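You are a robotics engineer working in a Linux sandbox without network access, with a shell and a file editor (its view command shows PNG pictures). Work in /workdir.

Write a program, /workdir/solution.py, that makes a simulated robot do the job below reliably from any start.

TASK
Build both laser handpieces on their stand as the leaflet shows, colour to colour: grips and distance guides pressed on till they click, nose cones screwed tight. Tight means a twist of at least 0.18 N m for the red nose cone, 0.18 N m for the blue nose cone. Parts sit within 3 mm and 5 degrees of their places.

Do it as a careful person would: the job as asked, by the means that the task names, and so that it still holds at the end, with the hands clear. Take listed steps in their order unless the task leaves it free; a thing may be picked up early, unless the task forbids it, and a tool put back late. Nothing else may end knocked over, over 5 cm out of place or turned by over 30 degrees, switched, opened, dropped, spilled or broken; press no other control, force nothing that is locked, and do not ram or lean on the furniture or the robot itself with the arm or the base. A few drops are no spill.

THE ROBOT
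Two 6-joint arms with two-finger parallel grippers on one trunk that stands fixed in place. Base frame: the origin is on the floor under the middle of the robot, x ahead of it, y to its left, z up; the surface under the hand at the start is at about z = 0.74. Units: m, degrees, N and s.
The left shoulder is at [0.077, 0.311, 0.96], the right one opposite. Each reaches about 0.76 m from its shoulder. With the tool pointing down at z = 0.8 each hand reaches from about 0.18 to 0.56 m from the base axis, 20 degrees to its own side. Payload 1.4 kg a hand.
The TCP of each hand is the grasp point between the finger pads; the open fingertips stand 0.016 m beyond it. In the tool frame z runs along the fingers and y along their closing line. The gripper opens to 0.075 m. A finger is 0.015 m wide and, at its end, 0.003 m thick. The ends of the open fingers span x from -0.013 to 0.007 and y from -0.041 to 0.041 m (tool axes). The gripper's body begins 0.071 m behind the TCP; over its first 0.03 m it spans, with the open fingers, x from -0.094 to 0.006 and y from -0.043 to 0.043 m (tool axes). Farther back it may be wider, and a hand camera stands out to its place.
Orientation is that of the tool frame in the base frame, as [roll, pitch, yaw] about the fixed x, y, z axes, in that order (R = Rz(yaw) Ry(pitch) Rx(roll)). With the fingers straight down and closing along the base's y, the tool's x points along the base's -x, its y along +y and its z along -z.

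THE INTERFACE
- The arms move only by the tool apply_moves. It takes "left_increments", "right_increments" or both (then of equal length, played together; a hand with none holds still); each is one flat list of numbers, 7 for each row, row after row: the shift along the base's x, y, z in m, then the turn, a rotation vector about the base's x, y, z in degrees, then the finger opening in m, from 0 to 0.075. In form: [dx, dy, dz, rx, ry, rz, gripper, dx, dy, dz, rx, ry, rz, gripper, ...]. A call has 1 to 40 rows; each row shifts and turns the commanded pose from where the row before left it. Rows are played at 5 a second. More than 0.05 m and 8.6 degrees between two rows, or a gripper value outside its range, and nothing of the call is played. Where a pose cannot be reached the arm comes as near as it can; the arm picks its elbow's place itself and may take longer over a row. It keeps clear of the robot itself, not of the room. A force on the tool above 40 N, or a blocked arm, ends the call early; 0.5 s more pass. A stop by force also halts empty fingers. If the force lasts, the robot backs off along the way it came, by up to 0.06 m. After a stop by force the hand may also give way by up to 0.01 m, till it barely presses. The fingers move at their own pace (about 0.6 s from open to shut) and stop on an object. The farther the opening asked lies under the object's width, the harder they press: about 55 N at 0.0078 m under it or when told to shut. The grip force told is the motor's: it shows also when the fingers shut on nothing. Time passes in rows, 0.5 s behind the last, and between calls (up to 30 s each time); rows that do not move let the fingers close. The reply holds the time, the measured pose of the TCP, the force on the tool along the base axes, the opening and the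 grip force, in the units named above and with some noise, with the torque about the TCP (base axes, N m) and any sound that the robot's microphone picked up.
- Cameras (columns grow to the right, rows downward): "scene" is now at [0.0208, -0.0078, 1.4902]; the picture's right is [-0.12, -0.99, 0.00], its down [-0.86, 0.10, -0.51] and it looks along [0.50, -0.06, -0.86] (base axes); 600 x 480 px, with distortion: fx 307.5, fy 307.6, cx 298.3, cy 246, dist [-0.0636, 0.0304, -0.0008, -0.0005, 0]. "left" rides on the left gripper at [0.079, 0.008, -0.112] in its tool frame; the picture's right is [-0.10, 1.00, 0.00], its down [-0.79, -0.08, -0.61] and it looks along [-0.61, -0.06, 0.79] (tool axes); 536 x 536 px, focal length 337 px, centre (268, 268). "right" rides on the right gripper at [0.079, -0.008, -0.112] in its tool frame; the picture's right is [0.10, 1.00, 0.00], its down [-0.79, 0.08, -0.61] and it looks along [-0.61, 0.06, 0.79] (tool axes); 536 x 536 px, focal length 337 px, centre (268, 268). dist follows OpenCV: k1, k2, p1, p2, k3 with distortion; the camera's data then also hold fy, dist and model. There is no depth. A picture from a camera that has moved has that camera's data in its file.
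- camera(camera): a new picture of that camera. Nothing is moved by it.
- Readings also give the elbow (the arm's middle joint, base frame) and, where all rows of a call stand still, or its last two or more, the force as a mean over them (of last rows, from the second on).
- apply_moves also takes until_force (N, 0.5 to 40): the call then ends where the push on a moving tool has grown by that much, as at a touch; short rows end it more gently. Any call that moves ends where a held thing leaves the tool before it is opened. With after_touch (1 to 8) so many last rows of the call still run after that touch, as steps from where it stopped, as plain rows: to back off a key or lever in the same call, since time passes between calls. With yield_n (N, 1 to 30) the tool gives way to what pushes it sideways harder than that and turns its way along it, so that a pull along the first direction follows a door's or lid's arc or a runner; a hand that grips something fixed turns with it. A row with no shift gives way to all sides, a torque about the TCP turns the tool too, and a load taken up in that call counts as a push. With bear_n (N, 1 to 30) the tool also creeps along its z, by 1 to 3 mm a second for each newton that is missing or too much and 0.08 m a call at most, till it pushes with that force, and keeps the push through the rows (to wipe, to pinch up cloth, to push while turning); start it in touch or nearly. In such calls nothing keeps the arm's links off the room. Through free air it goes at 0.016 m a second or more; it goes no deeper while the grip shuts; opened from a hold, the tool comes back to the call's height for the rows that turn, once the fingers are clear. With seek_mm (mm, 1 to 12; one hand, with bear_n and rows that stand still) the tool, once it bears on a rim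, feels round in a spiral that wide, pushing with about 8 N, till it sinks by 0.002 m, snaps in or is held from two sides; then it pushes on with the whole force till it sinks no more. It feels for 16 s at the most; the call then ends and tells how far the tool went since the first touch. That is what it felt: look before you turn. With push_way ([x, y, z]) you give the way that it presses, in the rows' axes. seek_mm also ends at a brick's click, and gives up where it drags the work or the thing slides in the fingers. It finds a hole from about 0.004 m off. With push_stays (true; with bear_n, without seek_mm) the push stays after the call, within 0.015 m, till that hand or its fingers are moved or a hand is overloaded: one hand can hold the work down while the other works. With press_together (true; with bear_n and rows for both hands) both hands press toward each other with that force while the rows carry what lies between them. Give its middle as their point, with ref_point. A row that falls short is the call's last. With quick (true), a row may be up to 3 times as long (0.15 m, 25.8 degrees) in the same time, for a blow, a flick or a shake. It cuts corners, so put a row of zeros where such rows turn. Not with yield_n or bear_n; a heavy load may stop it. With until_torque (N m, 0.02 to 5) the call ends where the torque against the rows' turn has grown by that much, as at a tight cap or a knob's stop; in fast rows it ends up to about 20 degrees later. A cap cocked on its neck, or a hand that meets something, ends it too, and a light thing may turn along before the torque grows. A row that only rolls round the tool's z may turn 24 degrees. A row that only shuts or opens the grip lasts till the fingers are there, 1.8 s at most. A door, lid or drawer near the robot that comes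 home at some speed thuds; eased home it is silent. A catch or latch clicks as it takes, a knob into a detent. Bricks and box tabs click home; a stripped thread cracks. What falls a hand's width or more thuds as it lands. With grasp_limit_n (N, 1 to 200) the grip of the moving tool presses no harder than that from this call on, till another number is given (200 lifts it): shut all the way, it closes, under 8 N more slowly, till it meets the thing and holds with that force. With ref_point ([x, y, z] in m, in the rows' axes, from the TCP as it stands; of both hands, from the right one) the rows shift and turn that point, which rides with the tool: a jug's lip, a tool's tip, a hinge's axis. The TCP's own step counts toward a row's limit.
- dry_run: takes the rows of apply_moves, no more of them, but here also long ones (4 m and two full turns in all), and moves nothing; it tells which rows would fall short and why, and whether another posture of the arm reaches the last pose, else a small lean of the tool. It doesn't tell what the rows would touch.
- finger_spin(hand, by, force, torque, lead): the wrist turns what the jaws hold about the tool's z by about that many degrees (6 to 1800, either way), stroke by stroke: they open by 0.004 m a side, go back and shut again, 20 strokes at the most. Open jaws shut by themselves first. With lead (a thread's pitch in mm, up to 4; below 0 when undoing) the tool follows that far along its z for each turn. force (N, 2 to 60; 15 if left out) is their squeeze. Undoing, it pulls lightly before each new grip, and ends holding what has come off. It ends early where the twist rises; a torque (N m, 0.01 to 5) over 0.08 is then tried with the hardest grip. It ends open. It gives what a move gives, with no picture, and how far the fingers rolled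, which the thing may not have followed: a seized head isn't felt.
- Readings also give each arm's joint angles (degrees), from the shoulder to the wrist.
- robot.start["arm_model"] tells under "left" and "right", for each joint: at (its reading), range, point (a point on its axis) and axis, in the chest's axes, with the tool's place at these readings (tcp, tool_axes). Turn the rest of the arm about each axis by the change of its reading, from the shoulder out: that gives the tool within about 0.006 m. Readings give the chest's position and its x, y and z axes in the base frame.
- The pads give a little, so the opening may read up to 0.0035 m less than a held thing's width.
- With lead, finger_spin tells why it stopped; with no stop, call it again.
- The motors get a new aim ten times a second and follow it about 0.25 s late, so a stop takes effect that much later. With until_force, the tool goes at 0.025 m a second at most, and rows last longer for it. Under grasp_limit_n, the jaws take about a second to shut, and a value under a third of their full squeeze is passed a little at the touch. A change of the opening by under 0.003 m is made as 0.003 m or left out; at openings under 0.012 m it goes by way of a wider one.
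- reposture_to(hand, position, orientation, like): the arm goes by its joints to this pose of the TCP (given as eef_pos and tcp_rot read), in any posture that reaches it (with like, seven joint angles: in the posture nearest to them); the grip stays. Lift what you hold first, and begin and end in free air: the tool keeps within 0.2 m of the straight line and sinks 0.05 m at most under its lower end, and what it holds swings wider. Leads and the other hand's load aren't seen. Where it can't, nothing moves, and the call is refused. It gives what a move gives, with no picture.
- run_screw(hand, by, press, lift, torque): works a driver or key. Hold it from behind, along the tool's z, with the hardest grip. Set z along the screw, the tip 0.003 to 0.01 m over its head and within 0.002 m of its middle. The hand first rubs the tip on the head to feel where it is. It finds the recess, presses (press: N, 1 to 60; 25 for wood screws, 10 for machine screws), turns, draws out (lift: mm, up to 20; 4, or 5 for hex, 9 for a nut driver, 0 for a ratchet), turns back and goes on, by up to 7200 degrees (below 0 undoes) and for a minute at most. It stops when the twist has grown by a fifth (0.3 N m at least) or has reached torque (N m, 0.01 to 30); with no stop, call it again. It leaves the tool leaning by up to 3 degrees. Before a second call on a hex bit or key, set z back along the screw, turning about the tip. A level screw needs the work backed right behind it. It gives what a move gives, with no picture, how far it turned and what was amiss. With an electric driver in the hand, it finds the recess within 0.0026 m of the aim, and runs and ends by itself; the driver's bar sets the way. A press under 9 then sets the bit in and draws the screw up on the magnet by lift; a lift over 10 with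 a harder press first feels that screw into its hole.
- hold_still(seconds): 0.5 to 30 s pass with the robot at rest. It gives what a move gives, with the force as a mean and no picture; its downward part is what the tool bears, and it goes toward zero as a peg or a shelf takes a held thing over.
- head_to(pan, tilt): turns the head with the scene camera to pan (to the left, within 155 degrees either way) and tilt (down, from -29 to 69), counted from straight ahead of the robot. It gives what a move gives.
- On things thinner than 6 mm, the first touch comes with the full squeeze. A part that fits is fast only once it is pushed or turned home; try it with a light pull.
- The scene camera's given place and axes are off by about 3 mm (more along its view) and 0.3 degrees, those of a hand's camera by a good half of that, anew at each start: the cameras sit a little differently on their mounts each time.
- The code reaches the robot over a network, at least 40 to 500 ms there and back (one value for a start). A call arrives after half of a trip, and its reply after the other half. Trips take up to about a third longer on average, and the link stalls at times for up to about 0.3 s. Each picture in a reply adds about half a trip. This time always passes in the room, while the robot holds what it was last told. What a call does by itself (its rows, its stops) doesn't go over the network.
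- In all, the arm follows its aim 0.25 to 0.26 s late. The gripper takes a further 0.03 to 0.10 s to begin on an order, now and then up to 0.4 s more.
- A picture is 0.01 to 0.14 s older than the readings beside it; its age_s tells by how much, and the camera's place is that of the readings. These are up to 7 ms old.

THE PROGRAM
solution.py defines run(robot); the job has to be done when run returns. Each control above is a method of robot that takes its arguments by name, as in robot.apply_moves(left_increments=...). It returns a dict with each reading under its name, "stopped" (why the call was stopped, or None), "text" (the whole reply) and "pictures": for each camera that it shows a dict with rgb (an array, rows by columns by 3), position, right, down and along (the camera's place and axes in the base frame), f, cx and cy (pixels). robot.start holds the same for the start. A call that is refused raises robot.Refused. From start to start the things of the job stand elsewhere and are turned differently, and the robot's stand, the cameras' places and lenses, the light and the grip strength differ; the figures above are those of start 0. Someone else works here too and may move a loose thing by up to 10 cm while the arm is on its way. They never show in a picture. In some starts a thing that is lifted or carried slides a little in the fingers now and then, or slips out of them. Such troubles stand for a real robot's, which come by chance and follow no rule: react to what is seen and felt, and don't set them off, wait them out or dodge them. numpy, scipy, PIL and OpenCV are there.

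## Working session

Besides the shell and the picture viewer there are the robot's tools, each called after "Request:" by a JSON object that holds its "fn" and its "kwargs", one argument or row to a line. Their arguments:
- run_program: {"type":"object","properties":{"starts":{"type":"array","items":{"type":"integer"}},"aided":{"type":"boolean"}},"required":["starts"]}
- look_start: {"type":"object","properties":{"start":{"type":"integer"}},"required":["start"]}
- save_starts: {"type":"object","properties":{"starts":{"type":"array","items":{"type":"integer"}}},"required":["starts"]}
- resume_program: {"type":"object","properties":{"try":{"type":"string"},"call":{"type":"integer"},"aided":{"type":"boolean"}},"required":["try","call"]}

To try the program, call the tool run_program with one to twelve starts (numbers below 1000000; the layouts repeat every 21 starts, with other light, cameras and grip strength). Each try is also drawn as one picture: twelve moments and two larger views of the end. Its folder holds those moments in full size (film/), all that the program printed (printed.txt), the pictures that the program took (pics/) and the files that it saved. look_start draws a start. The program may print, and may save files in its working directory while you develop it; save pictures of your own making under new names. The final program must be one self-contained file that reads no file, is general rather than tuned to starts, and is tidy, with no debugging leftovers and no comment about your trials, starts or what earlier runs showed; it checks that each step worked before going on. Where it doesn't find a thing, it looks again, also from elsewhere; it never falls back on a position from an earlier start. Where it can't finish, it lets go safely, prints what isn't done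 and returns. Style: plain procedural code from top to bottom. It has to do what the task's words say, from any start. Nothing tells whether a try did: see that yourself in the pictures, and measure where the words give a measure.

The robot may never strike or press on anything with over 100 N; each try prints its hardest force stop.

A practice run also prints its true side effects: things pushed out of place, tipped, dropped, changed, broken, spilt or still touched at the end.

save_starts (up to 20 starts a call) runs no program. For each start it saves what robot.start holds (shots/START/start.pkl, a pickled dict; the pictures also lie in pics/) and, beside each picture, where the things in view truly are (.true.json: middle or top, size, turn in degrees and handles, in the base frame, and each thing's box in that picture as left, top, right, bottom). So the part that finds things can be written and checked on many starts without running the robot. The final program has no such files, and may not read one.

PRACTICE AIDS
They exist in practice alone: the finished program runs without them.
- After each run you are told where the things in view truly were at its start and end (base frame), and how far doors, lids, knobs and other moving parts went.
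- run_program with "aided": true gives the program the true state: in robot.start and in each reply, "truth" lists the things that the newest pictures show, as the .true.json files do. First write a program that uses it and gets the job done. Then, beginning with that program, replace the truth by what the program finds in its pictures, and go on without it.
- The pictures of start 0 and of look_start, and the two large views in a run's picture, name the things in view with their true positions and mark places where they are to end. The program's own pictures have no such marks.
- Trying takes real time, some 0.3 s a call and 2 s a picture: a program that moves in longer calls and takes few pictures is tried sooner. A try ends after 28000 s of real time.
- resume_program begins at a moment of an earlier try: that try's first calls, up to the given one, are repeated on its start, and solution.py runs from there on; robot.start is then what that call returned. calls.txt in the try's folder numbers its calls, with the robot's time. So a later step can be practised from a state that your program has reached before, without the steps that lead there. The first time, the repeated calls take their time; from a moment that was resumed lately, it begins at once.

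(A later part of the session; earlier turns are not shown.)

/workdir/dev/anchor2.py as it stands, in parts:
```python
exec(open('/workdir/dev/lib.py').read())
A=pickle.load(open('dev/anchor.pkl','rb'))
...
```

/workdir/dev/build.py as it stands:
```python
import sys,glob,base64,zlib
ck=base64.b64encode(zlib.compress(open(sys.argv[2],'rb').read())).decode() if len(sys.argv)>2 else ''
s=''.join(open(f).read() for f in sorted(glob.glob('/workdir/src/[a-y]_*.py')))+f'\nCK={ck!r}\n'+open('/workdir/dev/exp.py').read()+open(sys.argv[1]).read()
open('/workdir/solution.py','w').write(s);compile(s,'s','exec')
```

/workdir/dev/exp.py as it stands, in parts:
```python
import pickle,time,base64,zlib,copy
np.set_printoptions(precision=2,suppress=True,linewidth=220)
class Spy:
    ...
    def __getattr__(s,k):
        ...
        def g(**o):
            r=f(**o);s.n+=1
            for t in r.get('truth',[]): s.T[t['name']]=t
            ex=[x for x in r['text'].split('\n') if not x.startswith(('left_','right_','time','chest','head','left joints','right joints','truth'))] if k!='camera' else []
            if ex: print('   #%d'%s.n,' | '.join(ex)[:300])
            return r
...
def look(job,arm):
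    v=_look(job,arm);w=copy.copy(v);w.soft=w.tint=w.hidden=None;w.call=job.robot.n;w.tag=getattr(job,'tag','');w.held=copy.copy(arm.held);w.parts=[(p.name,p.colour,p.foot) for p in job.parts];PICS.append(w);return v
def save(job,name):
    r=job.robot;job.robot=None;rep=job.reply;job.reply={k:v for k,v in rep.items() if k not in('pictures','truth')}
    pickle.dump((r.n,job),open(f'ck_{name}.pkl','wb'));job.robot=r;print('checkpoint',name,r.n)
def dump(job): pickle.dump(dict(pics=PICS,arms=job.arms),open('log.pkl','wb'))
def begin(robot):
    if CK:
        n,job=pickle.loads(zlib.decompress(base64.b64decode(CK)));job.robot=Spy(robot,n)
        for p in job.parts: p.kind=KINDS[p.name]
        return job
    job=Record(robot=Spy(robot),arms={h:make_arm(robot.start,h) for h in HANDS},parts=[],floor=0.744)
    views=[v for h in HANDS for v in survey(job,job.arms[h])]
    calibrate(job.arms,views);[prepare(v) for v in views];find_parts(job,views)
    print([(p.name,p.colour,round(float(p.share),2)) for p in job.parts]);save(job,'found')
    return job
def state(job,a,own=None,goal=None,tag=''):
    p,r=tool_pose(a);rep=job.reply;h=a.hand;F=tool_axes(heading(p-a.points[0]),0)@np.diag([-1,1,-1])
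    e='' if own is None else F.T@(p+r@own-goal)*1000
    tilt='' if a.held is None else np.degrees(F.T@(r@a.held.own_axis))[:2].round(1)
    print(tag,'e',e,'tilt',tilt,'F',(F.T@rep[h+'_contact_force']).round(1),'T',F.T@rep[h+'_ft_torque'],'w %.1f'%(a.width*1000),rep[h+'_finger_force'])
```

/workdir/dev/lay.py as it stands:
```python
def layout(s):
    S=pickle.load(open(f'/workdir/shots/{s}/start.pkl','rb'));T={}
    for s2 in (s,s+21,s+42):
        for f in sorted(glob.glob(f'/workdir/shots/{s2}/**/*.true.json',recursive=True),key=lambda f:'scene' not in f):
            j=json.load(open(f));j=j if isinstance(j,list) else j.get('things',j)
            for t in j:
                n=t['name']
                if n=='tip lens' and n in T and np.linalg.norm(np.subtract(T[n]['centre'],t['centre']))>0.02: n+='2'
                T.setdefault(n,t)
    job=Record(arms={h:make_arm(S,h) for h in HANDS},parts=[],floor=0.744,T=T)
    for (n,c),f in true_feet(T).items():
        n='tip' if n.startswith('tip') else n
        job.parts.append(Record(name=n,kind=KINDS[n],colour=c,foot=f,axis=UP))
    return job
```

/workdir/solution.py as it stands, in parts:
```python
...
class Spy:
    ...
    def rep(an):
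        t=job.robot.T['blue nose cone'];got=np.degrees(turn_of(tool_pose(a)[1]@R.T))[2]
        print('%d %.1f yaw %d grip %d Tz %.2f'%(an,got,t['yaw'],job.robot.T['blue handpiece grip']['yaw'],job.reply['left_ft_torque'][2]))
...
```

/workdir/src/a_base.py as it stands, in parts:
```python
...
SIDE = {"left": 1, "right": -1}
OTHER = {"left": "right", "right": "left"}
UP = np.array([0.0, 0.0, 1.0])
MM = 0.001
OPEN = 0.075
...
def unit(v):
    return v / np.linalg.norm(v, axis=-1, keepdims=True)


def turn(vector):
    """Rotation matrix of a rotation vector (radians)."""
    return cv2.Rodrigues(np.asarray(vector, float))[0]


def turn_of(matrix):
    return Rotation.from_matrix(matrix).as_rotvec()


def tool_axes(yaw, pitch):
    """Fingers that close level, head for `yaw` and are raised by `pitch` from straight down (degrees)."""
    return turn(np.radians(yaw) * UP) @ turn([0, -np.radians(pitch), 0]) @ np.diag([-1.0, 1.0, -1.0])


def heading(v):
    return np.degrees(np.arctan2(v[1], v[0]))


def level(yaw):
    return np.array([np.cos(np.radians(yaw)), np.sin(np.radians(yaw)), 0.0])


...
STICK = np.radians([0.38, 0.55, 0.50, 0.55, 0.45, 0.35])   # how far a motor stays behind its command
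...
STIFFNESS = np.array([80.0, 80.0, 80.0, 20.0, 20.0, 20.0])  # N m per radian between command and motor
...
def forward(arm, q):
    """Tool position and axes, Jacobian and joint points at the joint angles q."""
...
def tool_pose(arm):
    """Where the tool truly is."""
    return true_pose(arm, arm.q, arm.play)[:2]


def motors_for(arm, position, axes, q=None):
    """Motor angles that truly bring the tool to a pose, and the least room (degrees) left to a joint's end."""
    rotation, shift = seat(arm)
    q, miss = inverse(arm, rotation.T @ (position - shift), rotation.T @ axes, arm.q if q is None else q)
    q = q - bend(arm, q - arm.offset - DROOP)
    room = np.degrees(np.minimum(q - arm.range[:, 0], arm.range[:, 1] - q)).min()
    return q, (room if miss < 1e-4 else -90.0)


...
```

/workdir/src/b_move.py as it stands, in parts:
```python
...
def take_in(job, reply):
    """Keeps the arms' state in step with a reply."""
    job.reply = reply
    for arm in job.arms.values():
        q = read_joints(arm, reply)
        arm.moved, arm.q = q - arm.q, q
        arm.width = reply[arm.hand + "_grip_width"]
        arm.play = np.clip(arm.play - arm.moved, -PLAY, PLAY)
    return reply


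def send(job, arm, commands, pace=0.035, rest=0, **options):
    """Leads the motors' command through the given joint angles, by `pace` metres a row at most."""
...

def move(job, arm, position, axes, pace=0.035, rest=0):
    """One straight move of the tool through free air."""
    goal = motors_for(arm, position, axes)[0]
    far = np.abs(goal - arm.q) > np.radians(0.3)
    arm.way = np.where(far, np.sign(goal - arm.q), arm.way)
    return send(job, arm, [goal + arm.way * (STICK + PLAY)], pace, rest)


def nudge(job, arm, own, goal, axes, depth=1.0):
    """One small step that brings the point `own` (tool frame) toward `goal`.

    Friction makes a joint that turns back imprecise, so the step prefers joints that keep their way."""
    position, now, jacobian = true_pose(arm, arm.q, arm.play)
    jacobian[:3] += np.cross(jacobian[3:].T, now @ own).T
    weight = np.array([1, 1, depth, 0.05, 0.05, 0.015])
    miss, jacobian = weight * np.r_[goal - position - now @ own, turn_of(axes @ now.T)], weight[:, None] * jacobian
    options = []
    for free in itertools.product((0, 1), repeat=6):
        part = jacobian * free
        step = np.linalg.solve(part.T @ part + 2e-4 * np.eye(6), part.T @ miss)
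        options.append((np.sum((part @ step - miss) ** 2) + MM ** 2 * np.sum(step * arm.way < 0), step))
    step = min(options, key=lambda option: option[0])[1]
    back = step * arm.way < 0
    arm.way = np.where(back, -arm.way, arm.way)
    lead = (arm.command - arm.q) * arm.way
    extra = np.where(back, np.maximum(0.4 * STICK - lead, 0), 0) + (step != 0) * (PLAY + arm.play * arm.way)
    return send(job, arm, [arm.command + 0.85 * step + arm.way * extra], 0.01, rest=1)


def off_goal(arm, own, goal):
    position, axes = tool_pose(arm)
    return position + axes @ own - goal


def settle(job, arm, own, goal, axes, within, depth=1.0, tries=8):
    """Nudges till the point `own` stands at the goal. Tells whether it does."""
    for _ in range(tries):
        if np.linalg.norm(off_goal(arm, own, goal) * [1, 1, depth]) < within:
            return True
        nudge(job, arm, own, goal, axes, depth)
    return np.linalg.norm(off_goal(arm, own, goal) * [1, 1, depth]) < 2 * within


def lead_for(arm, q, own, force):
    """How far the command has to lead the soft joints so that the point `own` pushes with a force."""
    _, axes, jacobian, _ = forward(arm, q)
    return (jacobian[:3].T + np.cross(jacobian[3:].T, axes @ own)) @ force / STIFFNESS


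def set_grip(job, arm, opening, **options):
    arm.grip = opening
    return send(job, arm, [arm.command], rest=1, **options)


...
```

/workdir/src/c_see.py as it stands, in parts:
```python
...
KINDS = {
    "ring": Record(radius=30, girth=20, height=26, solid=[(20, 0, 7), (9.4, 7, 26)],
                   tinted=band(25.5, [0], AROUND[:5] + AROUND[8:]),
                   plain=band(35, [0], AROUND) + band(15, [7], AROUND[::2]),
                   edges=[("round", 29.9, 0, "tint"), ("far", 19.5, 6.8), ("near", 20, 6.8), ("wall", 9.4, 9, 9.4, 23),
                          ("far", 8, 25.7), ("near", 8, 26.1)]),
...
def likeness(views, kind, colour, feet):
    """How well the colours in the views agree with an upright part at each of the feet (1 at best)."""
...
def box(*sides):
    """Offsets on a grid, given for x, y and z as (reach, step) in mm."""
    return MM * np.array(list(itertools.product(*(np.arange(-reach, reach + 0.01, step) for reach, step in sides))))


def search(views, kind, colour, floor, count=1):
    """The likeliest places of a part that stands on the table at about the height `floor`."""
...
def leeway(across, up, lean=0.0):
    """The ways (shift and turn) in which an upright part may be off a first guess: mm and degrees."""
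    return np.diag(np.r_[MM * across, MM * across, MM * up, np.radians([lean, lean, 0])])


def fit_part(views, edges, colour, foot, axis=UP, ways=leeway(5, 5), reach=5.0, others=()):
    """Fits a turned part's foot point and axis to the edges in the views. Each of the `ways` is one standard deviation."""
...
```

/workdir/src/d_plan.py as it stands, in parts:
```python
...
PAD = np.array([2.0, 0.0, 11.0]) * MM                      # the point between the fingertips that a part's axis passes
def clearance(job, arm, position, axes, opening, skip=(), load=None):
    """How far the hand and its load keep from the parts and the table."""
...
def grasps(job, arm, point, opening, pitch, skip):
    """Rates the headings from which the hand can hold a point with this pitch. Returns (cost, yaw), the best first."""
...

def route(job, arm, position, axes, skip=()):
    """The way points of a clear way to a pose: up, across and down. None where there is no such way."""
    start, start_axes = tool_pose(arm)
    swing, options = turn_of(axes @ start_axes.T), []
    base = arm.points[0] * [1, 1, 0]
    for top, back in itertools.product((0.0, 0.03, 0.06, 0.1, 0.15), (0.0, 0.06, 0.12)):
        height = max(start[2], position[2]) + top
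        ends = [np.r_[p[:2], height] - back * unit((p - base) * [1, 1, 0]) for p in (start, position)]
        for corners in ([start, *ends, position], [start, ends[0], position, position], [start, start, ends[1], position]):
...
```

View /tmp/m.png

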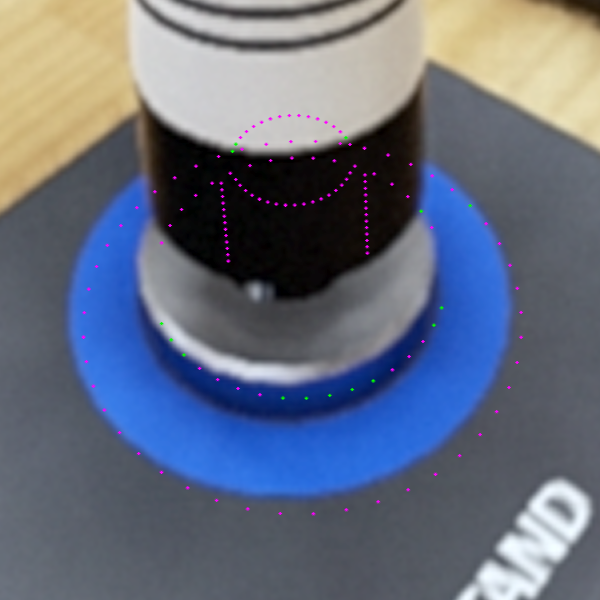

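```bash
cd /workdir && python - <<'E'
s=open('src/a_base.py').read()
s=s.replace('''    room = np.degrees(np.minimum(q - arm.range[:, 0], arm.range[:, 1] - q)).min()
''','''    room = np.degrees(np.minimum(q - arm.range[:, 0], arm.range[:, 1] - q) * [1, 1, 0.4, 1, 1, 1]).min()
''')
open('src/a_base.py','w').write(s)

s=open('src/b_move.py').read()
a=s.index('def move(');b=s.index('def nudge(')
s=s[:a]+'''def follow(job, arm, way, force=0.0, **options):
    """Takes the motors through the joint angles of `way`, leading them by their friction and by a downward force."""
    commands = []
    for before, q in zip([arm.q] + way, way):
        arm.way = np.where(np.abs(q - before) > np.radians(0.1), np.sign(q - before), arm.way)
        commands.append(q + arm.way * STICK + lead_for(q, arm, -force * UP))
    return send(job, arm, commands, rest=1, **options)


def reach_for(arm, position, axes, q):
    """Motor angles for a pose, with the fingers raised as far as the arm needs. Also gives these axes and the room."""
    for raised in range(0, 41, 4):
        tilted = axes @ turn([0, -np.radians(raised), 0])
        found, room = motors_for(arm, position, tilted, q)
        if room > 3:
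            break
    return found, tilted, room


def between(start, start_axes, end, end_axes, step):
    """Tool poses on the straight way between two, at most `step` metres and 7 degrees apart."""
    swing = turn_of(end_axes @ start_axes.T)
    count = int(max(np.linalg.norm(end - start) / step, np.degrees(np.linalg.norm(swing)) / 6.5)) + 1
    return [(start + share * (end - start), turn(share * swing) @ start_axes) for share in np.arange(1, count + 1) / count]


def move(job, arm, position, axes, step=0.008):
    """One straight move of the tool through free air."""
    way = [arm.q]
    for pose in between(*tool_pose(arm), position, axes, step):
        q, _, room = reach_for(arm, *pose, way[-1])
        way += [q] * bool(room > 0)
    return len(way) > 1 and follow(job, arm, way[1:])


'''+s[b:]
a=s.index('def settle(');b=s.index('def set_grip(')
s=s[:a]+'''def settle(job, arm, own, goal, axes, within):
    """Nudges till the point `own` stands at the goal. Tells whether it does."""
    for _ in range(8):
        if np.linalg.norm(off_goal(arm, own, goal)) < within:
            return True
        nudge(job, arm, own, goal, axes)
    return np.linalg.norm(off_goal(arm, own, goal)) < 2 * within


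def lead_for(q, arm, force):
    """How far the command has to lead the soft joints so that the fingertips push with a force."""
    _, axes, jacobian, _ = forward(arm, q)
    return (jacobian[:3].T + np.cross(jacobian[3:].T, axes @ PAD)) @ force / STIFFNESS


'''+s[b:]
s=s.replace('lead_for(q, arm,','lead_for(arm, q,')
open('src/b_move.py','w').write(s)

s=open('src/d_plan.py').read()
a=s.index('def route(')
s=s[:a]+'''def route(job, arm, position, axes):
    """The joint angles along a clear way to a pose: up, across and down. None where there is no such way."""
    start, start_axes = tool_pose(arm)
    base, options = arm.points[0] * [1, 1, 0], []
    for top, back in itertools.product((0.0, 0.03, 0.06, 0.1, 0.15), (0.0, 0.06, 0.12)):
        height = max(start[2], position[2]) + top
        ends = [np.r_[p[:2], height] - back * unit((p - base) * [1, 1, 0]) for p in (start, position)]
        for corners in ([start, *ends, position], [start, ends[0], position, position], [start, start, ends[1], position]):
            options.append((np.linalg.norm(np.diff(corners, axis=0), axis=1).sum(), corners))
    best = (-np.inf, None)
    for _, corners in sorted(options, key=lambda option: option[0]):
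        stops = list(zip(corners, (start_axes, start_axes, axes, axes)))
        gap, way = np.inf, [arm.q]
        for p, r in (pose for a, b in zip(stops, stops[1:]) for pose in between(*a, *b, 0.02)):
            q, r, room = reach_for(arm, p, r, way[-1])
            near = min(np.linalg.norm(p - start), np.linalg.norm(p - position))
            gap = min(gap, clearance(job, arm, p, r, arm.width, load=arm.held) + max(0, 0.02 - 0.5 * near)) if room > 0 else -np.inf
            if gap <= best[0]:
                break
            way.append(q)
        else:
            best = (gap, way[1:])
        if best[0] > 0.022:
            break
    note('route', best[0])
    return best[1] if best[0] > 0.008 else None


def travel(job, arm, position, axes):
    """Takes the hand to a pose by a clear way. Tells whether it got there."""
    way = route(job, arm, position, axes)
    return way is not None and follow(job, arm, way)
'''
open('src/d_plan.py','w').write(s)
E
cat > src/e_work.py <<'E'


# ---------------------------------------------------------------- finding the parts

SURVEY = [(0.40, 0.40, 0.98, 5, 5), (0.42, 0.22, 0.96, -10, 10), (0.40, 0.04, 0.97, -35, 15),
          (0.44, 0.04, 0.94, -10, 45), (0.42, 0.12, 0.92, -55, 40), (0.42, 0.28, 0.92, 0, 45),
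          (0.42, 0.40, 0.93, -40, 30)]


def rest_pose(arm):
    return np.array([0.33, SIDE[arm.hand] * 0.42, 0.98]), tool_axes(0, 30)


def park(job, arm):
    position, axes = rest_pose(arm)
    return np.linalg.norm(tool_pose(arm)[0] - position) < 0.03 or travel(job, arm, position, axes)


def survey(job, arm):
    views, side = [], SIDE[arm.hand]
    for x, y, z, yaw, pitch in SURVEY:
        move(job, arm, np.array([x, side * y, z]), tool_axes(side * yaw, pitch), 0.03)
        views.append(look(job, arm))
    move(job, arm, *rest_pose(arm), 0.03)
    return views


def find_parts(job, views):
    for name, kind in KINDS.items():
        for colour in ("gold",) if name == "tip" else ("red", "blue"):
            found = []
            for _, foot in search(views, kind, colour, job.floor + 0.015 * (name == "ring"), 3):
                if all(np.linalg.norm((foot - part.foot)[:2]) > 0.02 for part in job.parts):
                    found.append(fit_part(views, kind.edges, colour, foot))
            for fit in sorted(found, key=lambda fit: -fit.share)[:2 if name == "tip" else 1]:
                job.parts.append(Record(name=name, kind=kind, colour=colour, foot=fit.foot, axis=UP, share=fit.share,
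                                        mounted=name == "ring"))


def part_of(job, name, colour):
    return next(part for part in job.parts if part.name == name and part.colour == colour)


def stack_at(job, base):
    return [part for part in job.parts if np.linalg.norm((part.foot - base.foot)[:2]) < 0.01]


def best_fit(job, view, part, feet, ways, axis=UP):
    """Fits a part in one view, beginning from each of the feet, and gives the fit that most edges agree with."""
    others = [other for other in job.parts if other is not part]
    return max((fit_part([view], part.kind.edges, part.colour, foot, axis, ways, others=others) for foot in feet),
               key=lambda fit: fit.support)


def see_loose(job, view, part):
    """Finds a loose part in one view near where it was. Tells whether it is there."""
    feet = part.foot + box((14, 2), (14, 2), (0, 1))
    scores = likeness([view], part.kind, part.colour, feet)
    fit = best_fit(job, view, part, [part.foot, feet[scores >= scores.max() - 0.03].mean(0)], leeway(3, 0.5))
    note('loose', part.name, (fit.foot - part.foot) * 1000, fit.share, scores.max())
    if fit.share > 0.45:
        part.foot = fit.foot
    return fit.share > 0.45


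def see_stack(job, view, base):
    """Measures where the stack of a mounted part stands for the arm that took the view."""
    fit = best_fit(job, view, base, base.foot + box((3, 3), (3, 3), (0, 1)), leeway(3, 0.7))
    shift = fit.foot - base.foot
    note('stack', base.name, shift * 1000, fit.share, fit.support)
    if fit.share > 0.45 and np.linalg.norm(shift) < 0.009:
        for part in stack_at(job, base):
            part.foot = part.foot + shift * part.mounted
    return fit.share > 0.45


def see_held(job, arm, view):
    """Measures how the held part lies in the fingers. Tells whether it is seen there."""
    part, axes = arm.held, view.tool_axes
    turns = axes.T * np.radians([[0.3], [3], [0.3]])
    ways = np.r_[np.c_[axes.T * [[3 * MM], [0.3 * MM], [3 * MM]], np.zeros((3, 3))],
                 np.c_[np.cross(turns, axes @ (part.own - PAD)), turns]]
    feet = view.tool + (part.own + MM * np.array([(0, 0, 0), (-3, 0, 0)] + [(0, 0, z) for z in range(4, 29, 4)])) @ axes.T
    fit = best_fit(Record(parts=[]), view, part, feet, ways, axes @ part.own_axis)
    own, own_axis = axes.T @ (fit.foot - view.tool), axes.T @ fit.axis
    note('held', (own - part.own) * 1000, np.degrees(np.cross(part.own_axis, own_axis))[1], fit.share)
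    if fit.share > 0.35:
        part.own, part.own_axis = own, own_axis
    part.foot, part.axis = view.tool + axes @ part.own, axes @ part.own_axis
    return fit.share > 0.35


# ---------------------------------------------------------------- handling a part

FITS = {"grip": Record(base="ring", rim=26, seat=7.5, enter=8, hold=55),
        "focus": Record(base="grip", rim=97, seat=85.3, enter=6, hold=21),
        "cone": Record(base="grip", rim=97, seat=85, enter=4, hold=11),
        "tip": Record(base="cone", rim=52, seat=46, enter=3.5, hold=14.5),
        "guide": Record(base="cone", rim=52, seat=40, enter=5, hold=11)}


def plan(job, part, base):
    """The arm, the pitch and the headings with which to take a part and to put it on its base."""
    fit, options = FITS[part.name], []
    opening, height = 2 * part.kind.girth * MM + 0.026, fit.hold * MM * UP
    for arm in job.arms.values():
        if part.foot[1] * SIDE[arm.hand] > -0.15:
            for pitch in range(15, 58, 5):
                take = grasps(job, arm, part.foot + height, opening, pitch, [part])[0]
                put = grasps(job, arm, base.foot + fit.seat * MM * UP + height, opening - 0.01, pitch, stack_at(job, base))[0]
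                options.append((take[0] + put[0] + pitch / 15, arm, pitch, take[1], put[1]))
    best = min(options, key=lambda option: option[0])
    note('plan', best[0], best[1].hand, *best[2:])
    return best[1:]


def holds(arm):
    return -0.0035 < arm.width - 2 * arm.held.kind.radius * MM < 0.002


def pick(job, arm, part, yaw, pitch):
    axes, height = tool_axes(yaw, pitch), FITS[part.name].hold * MM
    set_grip(job, arm, min(OPEN, 2 * part.kind.girth * MM + 0.026))
    above = max(0.035, part.kind.height * MM - height + 0.018)
    if not travel(job, arm, part.foot + (height + above) * UP - axes @ PAD, axes) or not see_loose(job, look(job, arm), part):
        return False
    move(job, arm, part.foot + (height + 0.01) * UP - axes @ PAD, axes)
    if not see_loose(job, look(job, arm), part):
        return False
    for lift in (0.006, 0.0025):
        nudge(job, arm, PAD, part.foot + (height + lift) * UP, axes)
    settle(job, arm, PAD, part.foot + height * UP, axes, 1.2 * MM)
    position, now = tool_pose(arm)
    part.own, part.own_axis = now.T @ (part.foot - position), now.T @ UP
    note('grasp', off_goal(arm, PAD, part.foot + height * UP) * 1000)
    set_grip(job, arm, 0.0)
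    part.own[1], part.own_axis[1], arm.held = 0.0, 0.0, part
    move(job, arm, position + 0.025 * UP, axes)
    return see_held(job, arm, look(job, arm)) and holds(arm)


def upright(arm, yaw, pitch):
    """Tool axes near the given ones at which the held part stands upright."""
    axes = tool_axes(yaw, pitch)
    return turn(np.cross(axes @ arm.held.own_axis, UP)) @ axes


def press(job, arm, goal, axes, force):
    """Presses the held part straight down over the goal. Tells how far above the goal its foot then is."""
    own = arm.held.own
    q = motors_for(arm, goal + off_goal(arm, own, goal)[2] * UP - axes @ own, axes)[0]
    send(job, arm, [q + lead_for(arm, q, -force * UP)], 0.012, rest=2)
    state(job, arm, own, goal, 'press%d' % force)
    return off_goal(arm, own, goal)[2]


def insert(job, arm, base, yaw, pitch):
    """Brings the held part over its base and lets it find its way in. Gives the tool's axes, or None."""
    part, fit = arm.held, FITS[arm.held.name]
    axes = upright(arm, yaw, pitch)
    if not travel(job, arm, base.foot + (fit.rim + 28) * MM * UP - axes @ part.own, axes):
        return None
    for radial in (0.0, 0.0, 1.2, -1.2, 2.2, -2.2):
        for _ in range(2):
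            top = base.foot + fit.rim * MM * UP
            nudge(job, arm, part.own, top + np.clip(off_goal(arm, part.own, top)[2] - 0.006, 0.008, 0.022) * UP, axes, 0.5)
        view = look(job, arm)
        if not (see_held(job, arm, view) and holds(arm)):
            return None
        see_stack(job, view, base)
        axes, top = upright(arm, yaw, pitch), base.foot + fit.rim * MM * UP + radial * MM * level(yaw)
        off, stalled = off_goal(arm, part.own, top), 0
        for _ in range(16):
            aligned = np.linalg.norm(off[:2]) < 0.7 * MM + 0.15 * max(off[2], 0)
            lower = off[2] - 3.5 * MM if aligned else max(off[2] - 2 * MM, min(off[2], 2 * MM))
            nudge(job, arm, part.own, top + lower * UP, axes, 0.4)
            before, off = off, off_goal(arm, part.own, top)
            state(job, arm, part.own, top, 'down')
            stalled = stalled + 1 if off[2] < 1.5 * MM and before[2] - off[2] < 0.7 * MM else 0
            if off[2] < -1.5 * MM or stalled == 2:
                break
        for _ in range(4):
            if off_goal(arm, part.own, top)[2] < -fit.enter * MM:
                return axes
            send(job, arm, [arm.command + lead_for(arm, arm.q, -1.8 * UP)], 0.01, rest=1)
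            state(job, arm, part.own, top, 'lean')
        if off_goal(arm, part.own, top)[2] < -fit.enter * MM:
            return axes
        look(job, arm)
        press(job, arm, top, axes, 0)
        move(job, arm, top + 0.02 * UP - axes @ part.own, axes, 0.005)
    return None


def click(job, arm, seat, axes):
    """Presses harder step by step till the part is heard to click."""
    for force in range(7, 35, 3):
        press(job, arm, seat, axes, force)
        if job.clicks:
            break
    for force in range(force - 9, 0, -9):
        press(job, arm, seat, axes, force)
    return job.clicks > 0


def let_go(job, arm):
    part, arm.held = arm.held, None
    part.axis = UP
    set_grip(job, arm, min(OPEN, 2 * part.kind.girth * MM + 0.018))


def back_off(job, arm, part):
    """Raises the open fingers clear of a part that stands between them."""
    position, axes = tool_pose(arm)
    rise = part.foot[2] + part.kind.height * MM + 0.022 - (position + axes @ PAD)[2]
    move(job, arm, position + rise * (UP - 0.3 * level(heading(-axes[:, 0]))), axes)


def strokes(job, arm, point, skip):
    """The pitch and the headings, in clockwise order, of the longest stroke that the hand can make round a point."""
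    straight, options = heading(point - arm.points[0]), []
    for pitch in range(15, 56, 5):
        run = []
        for yaw in straight + np.arange(66, -67, -6):
            axes = tool_axes(yaw, pitch)
            position = point - axes @ PAD
            free = motors_for(arm, position, axes, arm.home)[1] > 6 and clearance(job, arm, position, axes, 0.056, skip) > 0.014
            run = run + [yaw] if free else []
            options.append((len(run) - pitch / 8, pitch, run))
    return max(options, key=lambda option: option[0])[1:]


def swing(job, arm, point, poses, **options):
    """Turns the hand round the point between its fingertips."""
    way = [arm.q]
    for axes in poses:
        way.append(motors_for(arm, point - axes @ PAD, axes, way[-1])[0])
    return follow(job, arm, way[1:], **options)


def screw(job, arm, cone, base):
    """Turns the cone down its thread, stroke by stroke, till the twist has risen."""
    pitch, yaws = strokes(job, arm, base.foot + 0.096 * UP, stack_at(job, base))
    poses, turned, stops = [tool_axes(yaw, pitch) for yaw in yaws], 0.0, 0
    note('strokes', pitch, yaws[0], yaws[-1])
    while turned < 1600 and stops < 2:
        point = base.foot + (99 - min(turned / 180, 6)) * MM * UP
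        start = tool_pose(arm)[1]
        swing(job, arm, point, [axes for _, axes in between(point, start, point, poses[0], 1)])
        settle(job, arm, PAD, point, poses[0], 2 * MM)
        set_grip(job, arm, 0.0)
        start = tool_pose(arm)[1]
        swing(job, arm, point, poses[1:], force=3, until_torque=0.27)
        twist = job.reply[arm.hand + "_ft_torque"][2]
        angle = -np.degrees(turn_of(tool_pose(arm)[1] @ start.T))[2]
        turned, stops = turned + angle, stops + bool(job.reply["stopped"])
        note('stroke', angle, turned, twist, arm.width * 1000, tru(job, cone), tru(job, base))
        set_grip(job, arm, 0.054)
    return stops > 0


def seated(job, arm, part, base):
    """Looks whether a part sits at its place on its base."""
    view = look(job, arm)
    see_stack(job, view, base)
    seat = base.foot + FITS[part.name].seat * MM * UP
    fit = best_fit(job, view, part, seat + np.outer([0, 0.004, 0.008], UP), leeway(0.5, 3))
    note('seated', (fit.foot - seat) * 1000, fit.share, tru(job, part))
    part.foot = fit.foot
    return fit.share > 0.45 and abs(fit.foot[2] - seat[2]) < 2 * MM


def mount(job, part, base):
    note('=====', part.name, part.colour)
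    job.tag = part.name
    arm, pitch, take_yaw, put_yaw = plan(job, part, base)
    park(job, job.arms[OTHER[arm.hand]])
    if not pick(job, arm, part, take_yaw, pitch):
        return False
    job.clicks = 0
    axes = insert(job, arm, base, put_yaw, pitch)
    if axes is None:
        return False
    seat, done = base.foot + FITS[part.name].seat * MM * UP, True
    if part.name in ("grip", "guide"):
        done = click(job, arm, seat, axes)
    else:
        press(job, arm, seat, axes, 5)
    press(job, arm, seat, axes, 1)
    look(job, arm)
    let_go(job, arm)
    part.foot, part.mounted = seat, True
    if part.name == "cone":
        done = screw(job, arm, part, base)
    back_off(job, arm, part)
    seated(job, arm, part, base)
    return done
E
python - <<'E'
s=open('/workdir/src/b_move.py').read()
s=s.replace('''    job.reply = reply
''','''    job.reply = reply
    job.clicks += any(line.startswith("heard") and ("snap" in line or "click" in line) for line in reply["text"].split("\\n"))
''')
open('/workdir/src/b_move.py','w').write(s)
s=open('/workdir/dev/exp.py').read()
s=s.replace("parts=[],floor=0.744)","parts=[],floor=0.744,clicks=0)").replace("print(tag,'e',e,'tilt',tilt,'F',(F.T@rep[h+'_contact_force']).round(1),'T',F.T@rep[h+'_ft_torque'],'w %.1f'%(a.width*1000),rep[h+'_finger_force'])","print(' ',tag,'e',e,'t',tilt,'F',(F.T@rep[h+'_contact_force']).round(1),'w %.1f'%(a.width*1000))")
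s=s.replace("if ex: print","if ex: print").replace("for t in r.get('truth',[]): s.T[t['name']]=t","""for t in r.get('truth',[]): s.T[t['name']+(str(int(t['centre'][2]>0.8)) if t['name']=='tip lens' else '')]=t""")
s+='''def note(*a): print(*['%.2f'%x if isinstance(x,(float,np.floating)) else x for x in a])
def tru(job,p):
    n={'grip':'%s handpiece grip','cone':'%s nose cone','focus':'%s focus lens','guide':'%s distance guide'}
    t=job.robot.T.get('tip lens1' if p.name=='tip' else n[p.name]%p.colour)
    return t and (t['centre'][:2],t['yaw'],t['tilt'],t['foot_top_z'])
'''
open('/workdir/dev/exp.py','w').write(s)
s=open('/workdir/dev/lib.py').read()
s=s.replace("np.set_printoptions","def note(*a): print(*a)\nnp.set_printoptions",1)
open('/workdir/dev/lib.py','w').write(s)
E
cat > /tmp/body.py <<'E'
def run(robot):
    job=begin(robot)
    try:
        for name,fit in FITS.items():
            arm=job.arms['left' if name in('grip','cone') else 'right']
            for c in sorted(('red','blue'),key=lambda c:-np.linalg.norm(part_of(job,'ring',c).foot-arm.points[0])):
                part=next(p for p in job.parts if p.name==name and p.colour in(c,'gold') and not p.mounted)
                if not mount(job,part,part_of(job,fit.base,c)): print('FAILED');return
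                save(job,name+c)
        for a in job.arms.values(): park(job,a)
    finally: dump(job);print('\n'.join(['.'*99]*25))
E
sed -i "s/print('\\\\n'.join(\['.'\*99\]\*25))/print(' '*2500)/" /tmp/body.py; tail -2 /tmp/body.py; python dev/build.py /tmp/body.py
cat > /tmp/t.py <<'E'
exec(open('/workdir/dev/lib.py').read());exec(open('/workdir/dev/lay.py').read())
for s in (0,1,6,15,16,19):
    j=layout(s);t=time.time()
    for name,fit in FITS.items():
        for c in('red','blue'):
            p=next(p for p in j.parts if p.name==name and p.colour in(c,'gold') and p.foot[2]<0.75);b=part_of(j,fit.base,c)
            note=lambda *a:print(name[:2],'%.1f'%a[1],a[2][0],a[3],end=' | ')
            a=plan(j,p,b)[0];p.foot=b.foot+fit.seat*MM*UP
            if name=='cone': pt,y=strokes(j,a,b.foot+0.096*UP,stack_at(j,b));print('S',pt,len(y)*6-6,end=' | ')
    print(round(time.time()-t))
E
python /tmp/t.py
```

```text
        for a in job.arms.values(): park(job,a)
    finally: dump(job);print(' '*2500)
gr 2.0 l 30 | gr 1.0 l 15 | fo 2.7 r 40 | fo 1.7 r 25 | co 2.0 l 30 | S 40 120 | co 1.0 l 15 | S 15 132 | ti 4.8 r 40 | ti 2.7 r 40 | gu 2.7 r 40 | gu 1.7 r 25 | 9
gr 1.0 l 15 | gr 2.8 l 35 | fo 2.0 r 30 | fo 2.0 r 30 | co 1.1 l 15 | S 15 132 | co 2.8 l 35 | S 45 48 | ti 4.4 r 35 | ti 2.7 r 40 | gu 2.3 r 35 | gu 2.0 r 30 | 9
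gr 1.3 l 15 | gr 2.0 l 30 | fo 1.7 r 25 | fo 1.0 r 15 | co 1.2 l 15 | S 15 132 | co 2.2 l 30 | S 45 78 | ti 4.1 r 30 | ti 2.7 r 40 | gu 1.7 r 25 | gu 1.0 r 15 | 7
gr 3.1 r 45 | gr 1.7 l 25 | fo 1.3 r 20 | fo 1.4 r 20 | co 3.8 l 50 | S 50 36 | co 2.0 l 30 | S 45 132 | ti 4.0 r 35 | ti 2.3 r 35 | gu 1.7 r 25 | gu 1.7 r 25 | 11
gr 2.5 l 30 | gr 4.8 l 50 | fo 1.0 r 15 | fo 1.4 r 20 | co 2.1 l 30 | S 45 120 | co 1.7 r 25 | S 25 132 | ti 3.7 r 35 | ti 2.3 r 35 | gu 1.0 r 15 | gu 1.7 r 25 | 10
gr 1.0 l 15 | gr 2.0 l 30 | fo 1.3 r 20 | fo 2.7 r 40 | co 1.1 l 15 | S 15 132 | co 2.0 l 30 | S 30 84 | ti 4.1 r 25 | ti 3.0 r 45 | gu 1.7 r 25 | gu 3.5 r 45 | 8
```

```bash
cd /workdir && ls && wc -l src/*.py && cat /tmp/body.py && cat dev/build.py && cat dev/exp.py
```

```text
dev
pics
runs
shots
solution.py
src
start0
  278 src/a_base.py
  119 src/b_move.py
  204 src/c_see.py
   83 src/d_plan.py
  297 src/e_work.py
  981 total
def run(robot):
    job=begin(robot)
    try:
        for name,fit in FITS.items():
            arm=job.arms['left' if name in('grip','cone') else 'right']
            for c in sorted(('red','blue'),key=lambda c:-np.linalg.norm(part_of(job,'ring',c).foot-arm.points[0])):
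                part=next(p for p in job.parts if p.name==name and p.colour in(c,'gold') and not p.mounted)
                if not mount(job,part,part_of(job,fit.base,c)): print('FAILED');return
                save(job,name+c)
        for a in job.arms.values(): park(job,a)
    finally: dump(job);print(' '*2500)
import sys,glob,base64,zlib
ck=base64.b64encode(zlib.compress(open(sys.argv[2],'rb').read())).decode() if len(sys.argv)>2 else ''
s=''.join(open(f).read() for f in sorted(glob.glob('/workdir/src/[a-y]_*.py')))+f'\nCK={ck!r}\n'+open('/workdir/dev/exp.py').read()+open(sys.argv[1]).read()
open('/workdir/solution.py','w').write(s);compile(s,'s','exec')
import pickle,time,base64,zlib,copy
np.set_printoptions(precision=2,suppress=True,linewidth=220)
class Spy:
    def __init__(s,robot,n=0): s.r=robot;s.n=n;s.start=robot.start;s.Refused=robot.Refused;s.T={}
    def __getattr__(s,k):
        f=getattr(s.r,k)
        def g(**o):
            r=f(**o);s.n+=1
            for t in r.get('truth',[]): s.T[t['name']+(str(int(t['centre'][2]>0.8)) if t['name']=='tip lens' else '')]=t
            ex=[x for x in r['text'].split('\n') if not x.startswith(('left_','right_','time','chest','head','left joints','right joints','truth'))] if k!='camera' else []
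            if ex: print('   #%d'%s.n,' | '.join(ex)[:300])
            return r
        return g
PICS=[]
_look=look
def look(job,arm):
    v=_look(job,arm);w=copy.copy(v);w.soft=w.tint=w.hidden=None;w.call=job.robot.n;w.tag=getattr(job,'tag','');w.held=copy.copy(arm.held);w.parts=[(p.name,p.colour,p.foot) for p in job.parts];PICS.append(w);return v
def save(job,name):
    r=job.robot;job.robot=None;rep=job.reply;job.reply={k:v for k,v in rep.items() if k not in('pictures','truth')}
    pickle.dump((r.n,job),open(f'ck_{name}.pkl','wb'));job.robot=r;print('checkpoint',name,r.n)
def dump(job): pickle.dump(dict(pics=PICS,arms=job.arms),open('log.pkl','wb'))
def begin(robot):
    if CK:
        n,job=pickle.loads(zlib.decompress(base64.b64decode(CK)));job.robot=Spy(robot,n)
        for p in job.parts: p.kind=KINDS[p.name]
        return job
    job=Record(robot=Spy(robot),arms={h:make_arm(robot.start,h) for h in HANDS},parts=[],floor=0.744,clicks=0)
    views=[v for h in HANDS for v in survey(job,job.arms[h])]
    calibrate(job.arms,views);[prepare(v) for v in views];find_parts(job,views)
    print([(p.name,p.colour,round(float(p.share),2)) for p in job.parts]);save(job,'found')
    return job
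def state(job,a,own=None,goal=None,tag=''):
    p,r=tool_pose(a);rep=job.reply;h=a.hand;F=tool_axes(heading(p-a.points[0]),0)@np.diag([-1,1,-1])
    e='' if own is None else F.T@(p+r@own-goal)*1000
    tilt='' if a.held is None else np.degrees(F.T@(r@a.held.own_axis))[:2].round(1)
    print(' ',tag,'e',e,'t',tilt,'F',(F.T@rep[h+'_contact_force']).round(1),'w %.1f'%(a.width*1000))
def note(*a): print(*['%.2f'%x if isinstance(x,(float,np.floating)) else x for x in a])
def tru(job,p):
    n={'grip':'%s handpiece grip','cone':'%s nose cone','focus':'%s focus lens','guide':'%s distance guide'}
    t=job.robot.T.get('tip lens1' if p.name=='tip' else n[p.name]%p.colour)
    return t and (t['centre'][:2],t['yaw'],t['tilt'],t['foot_top_z'])
```

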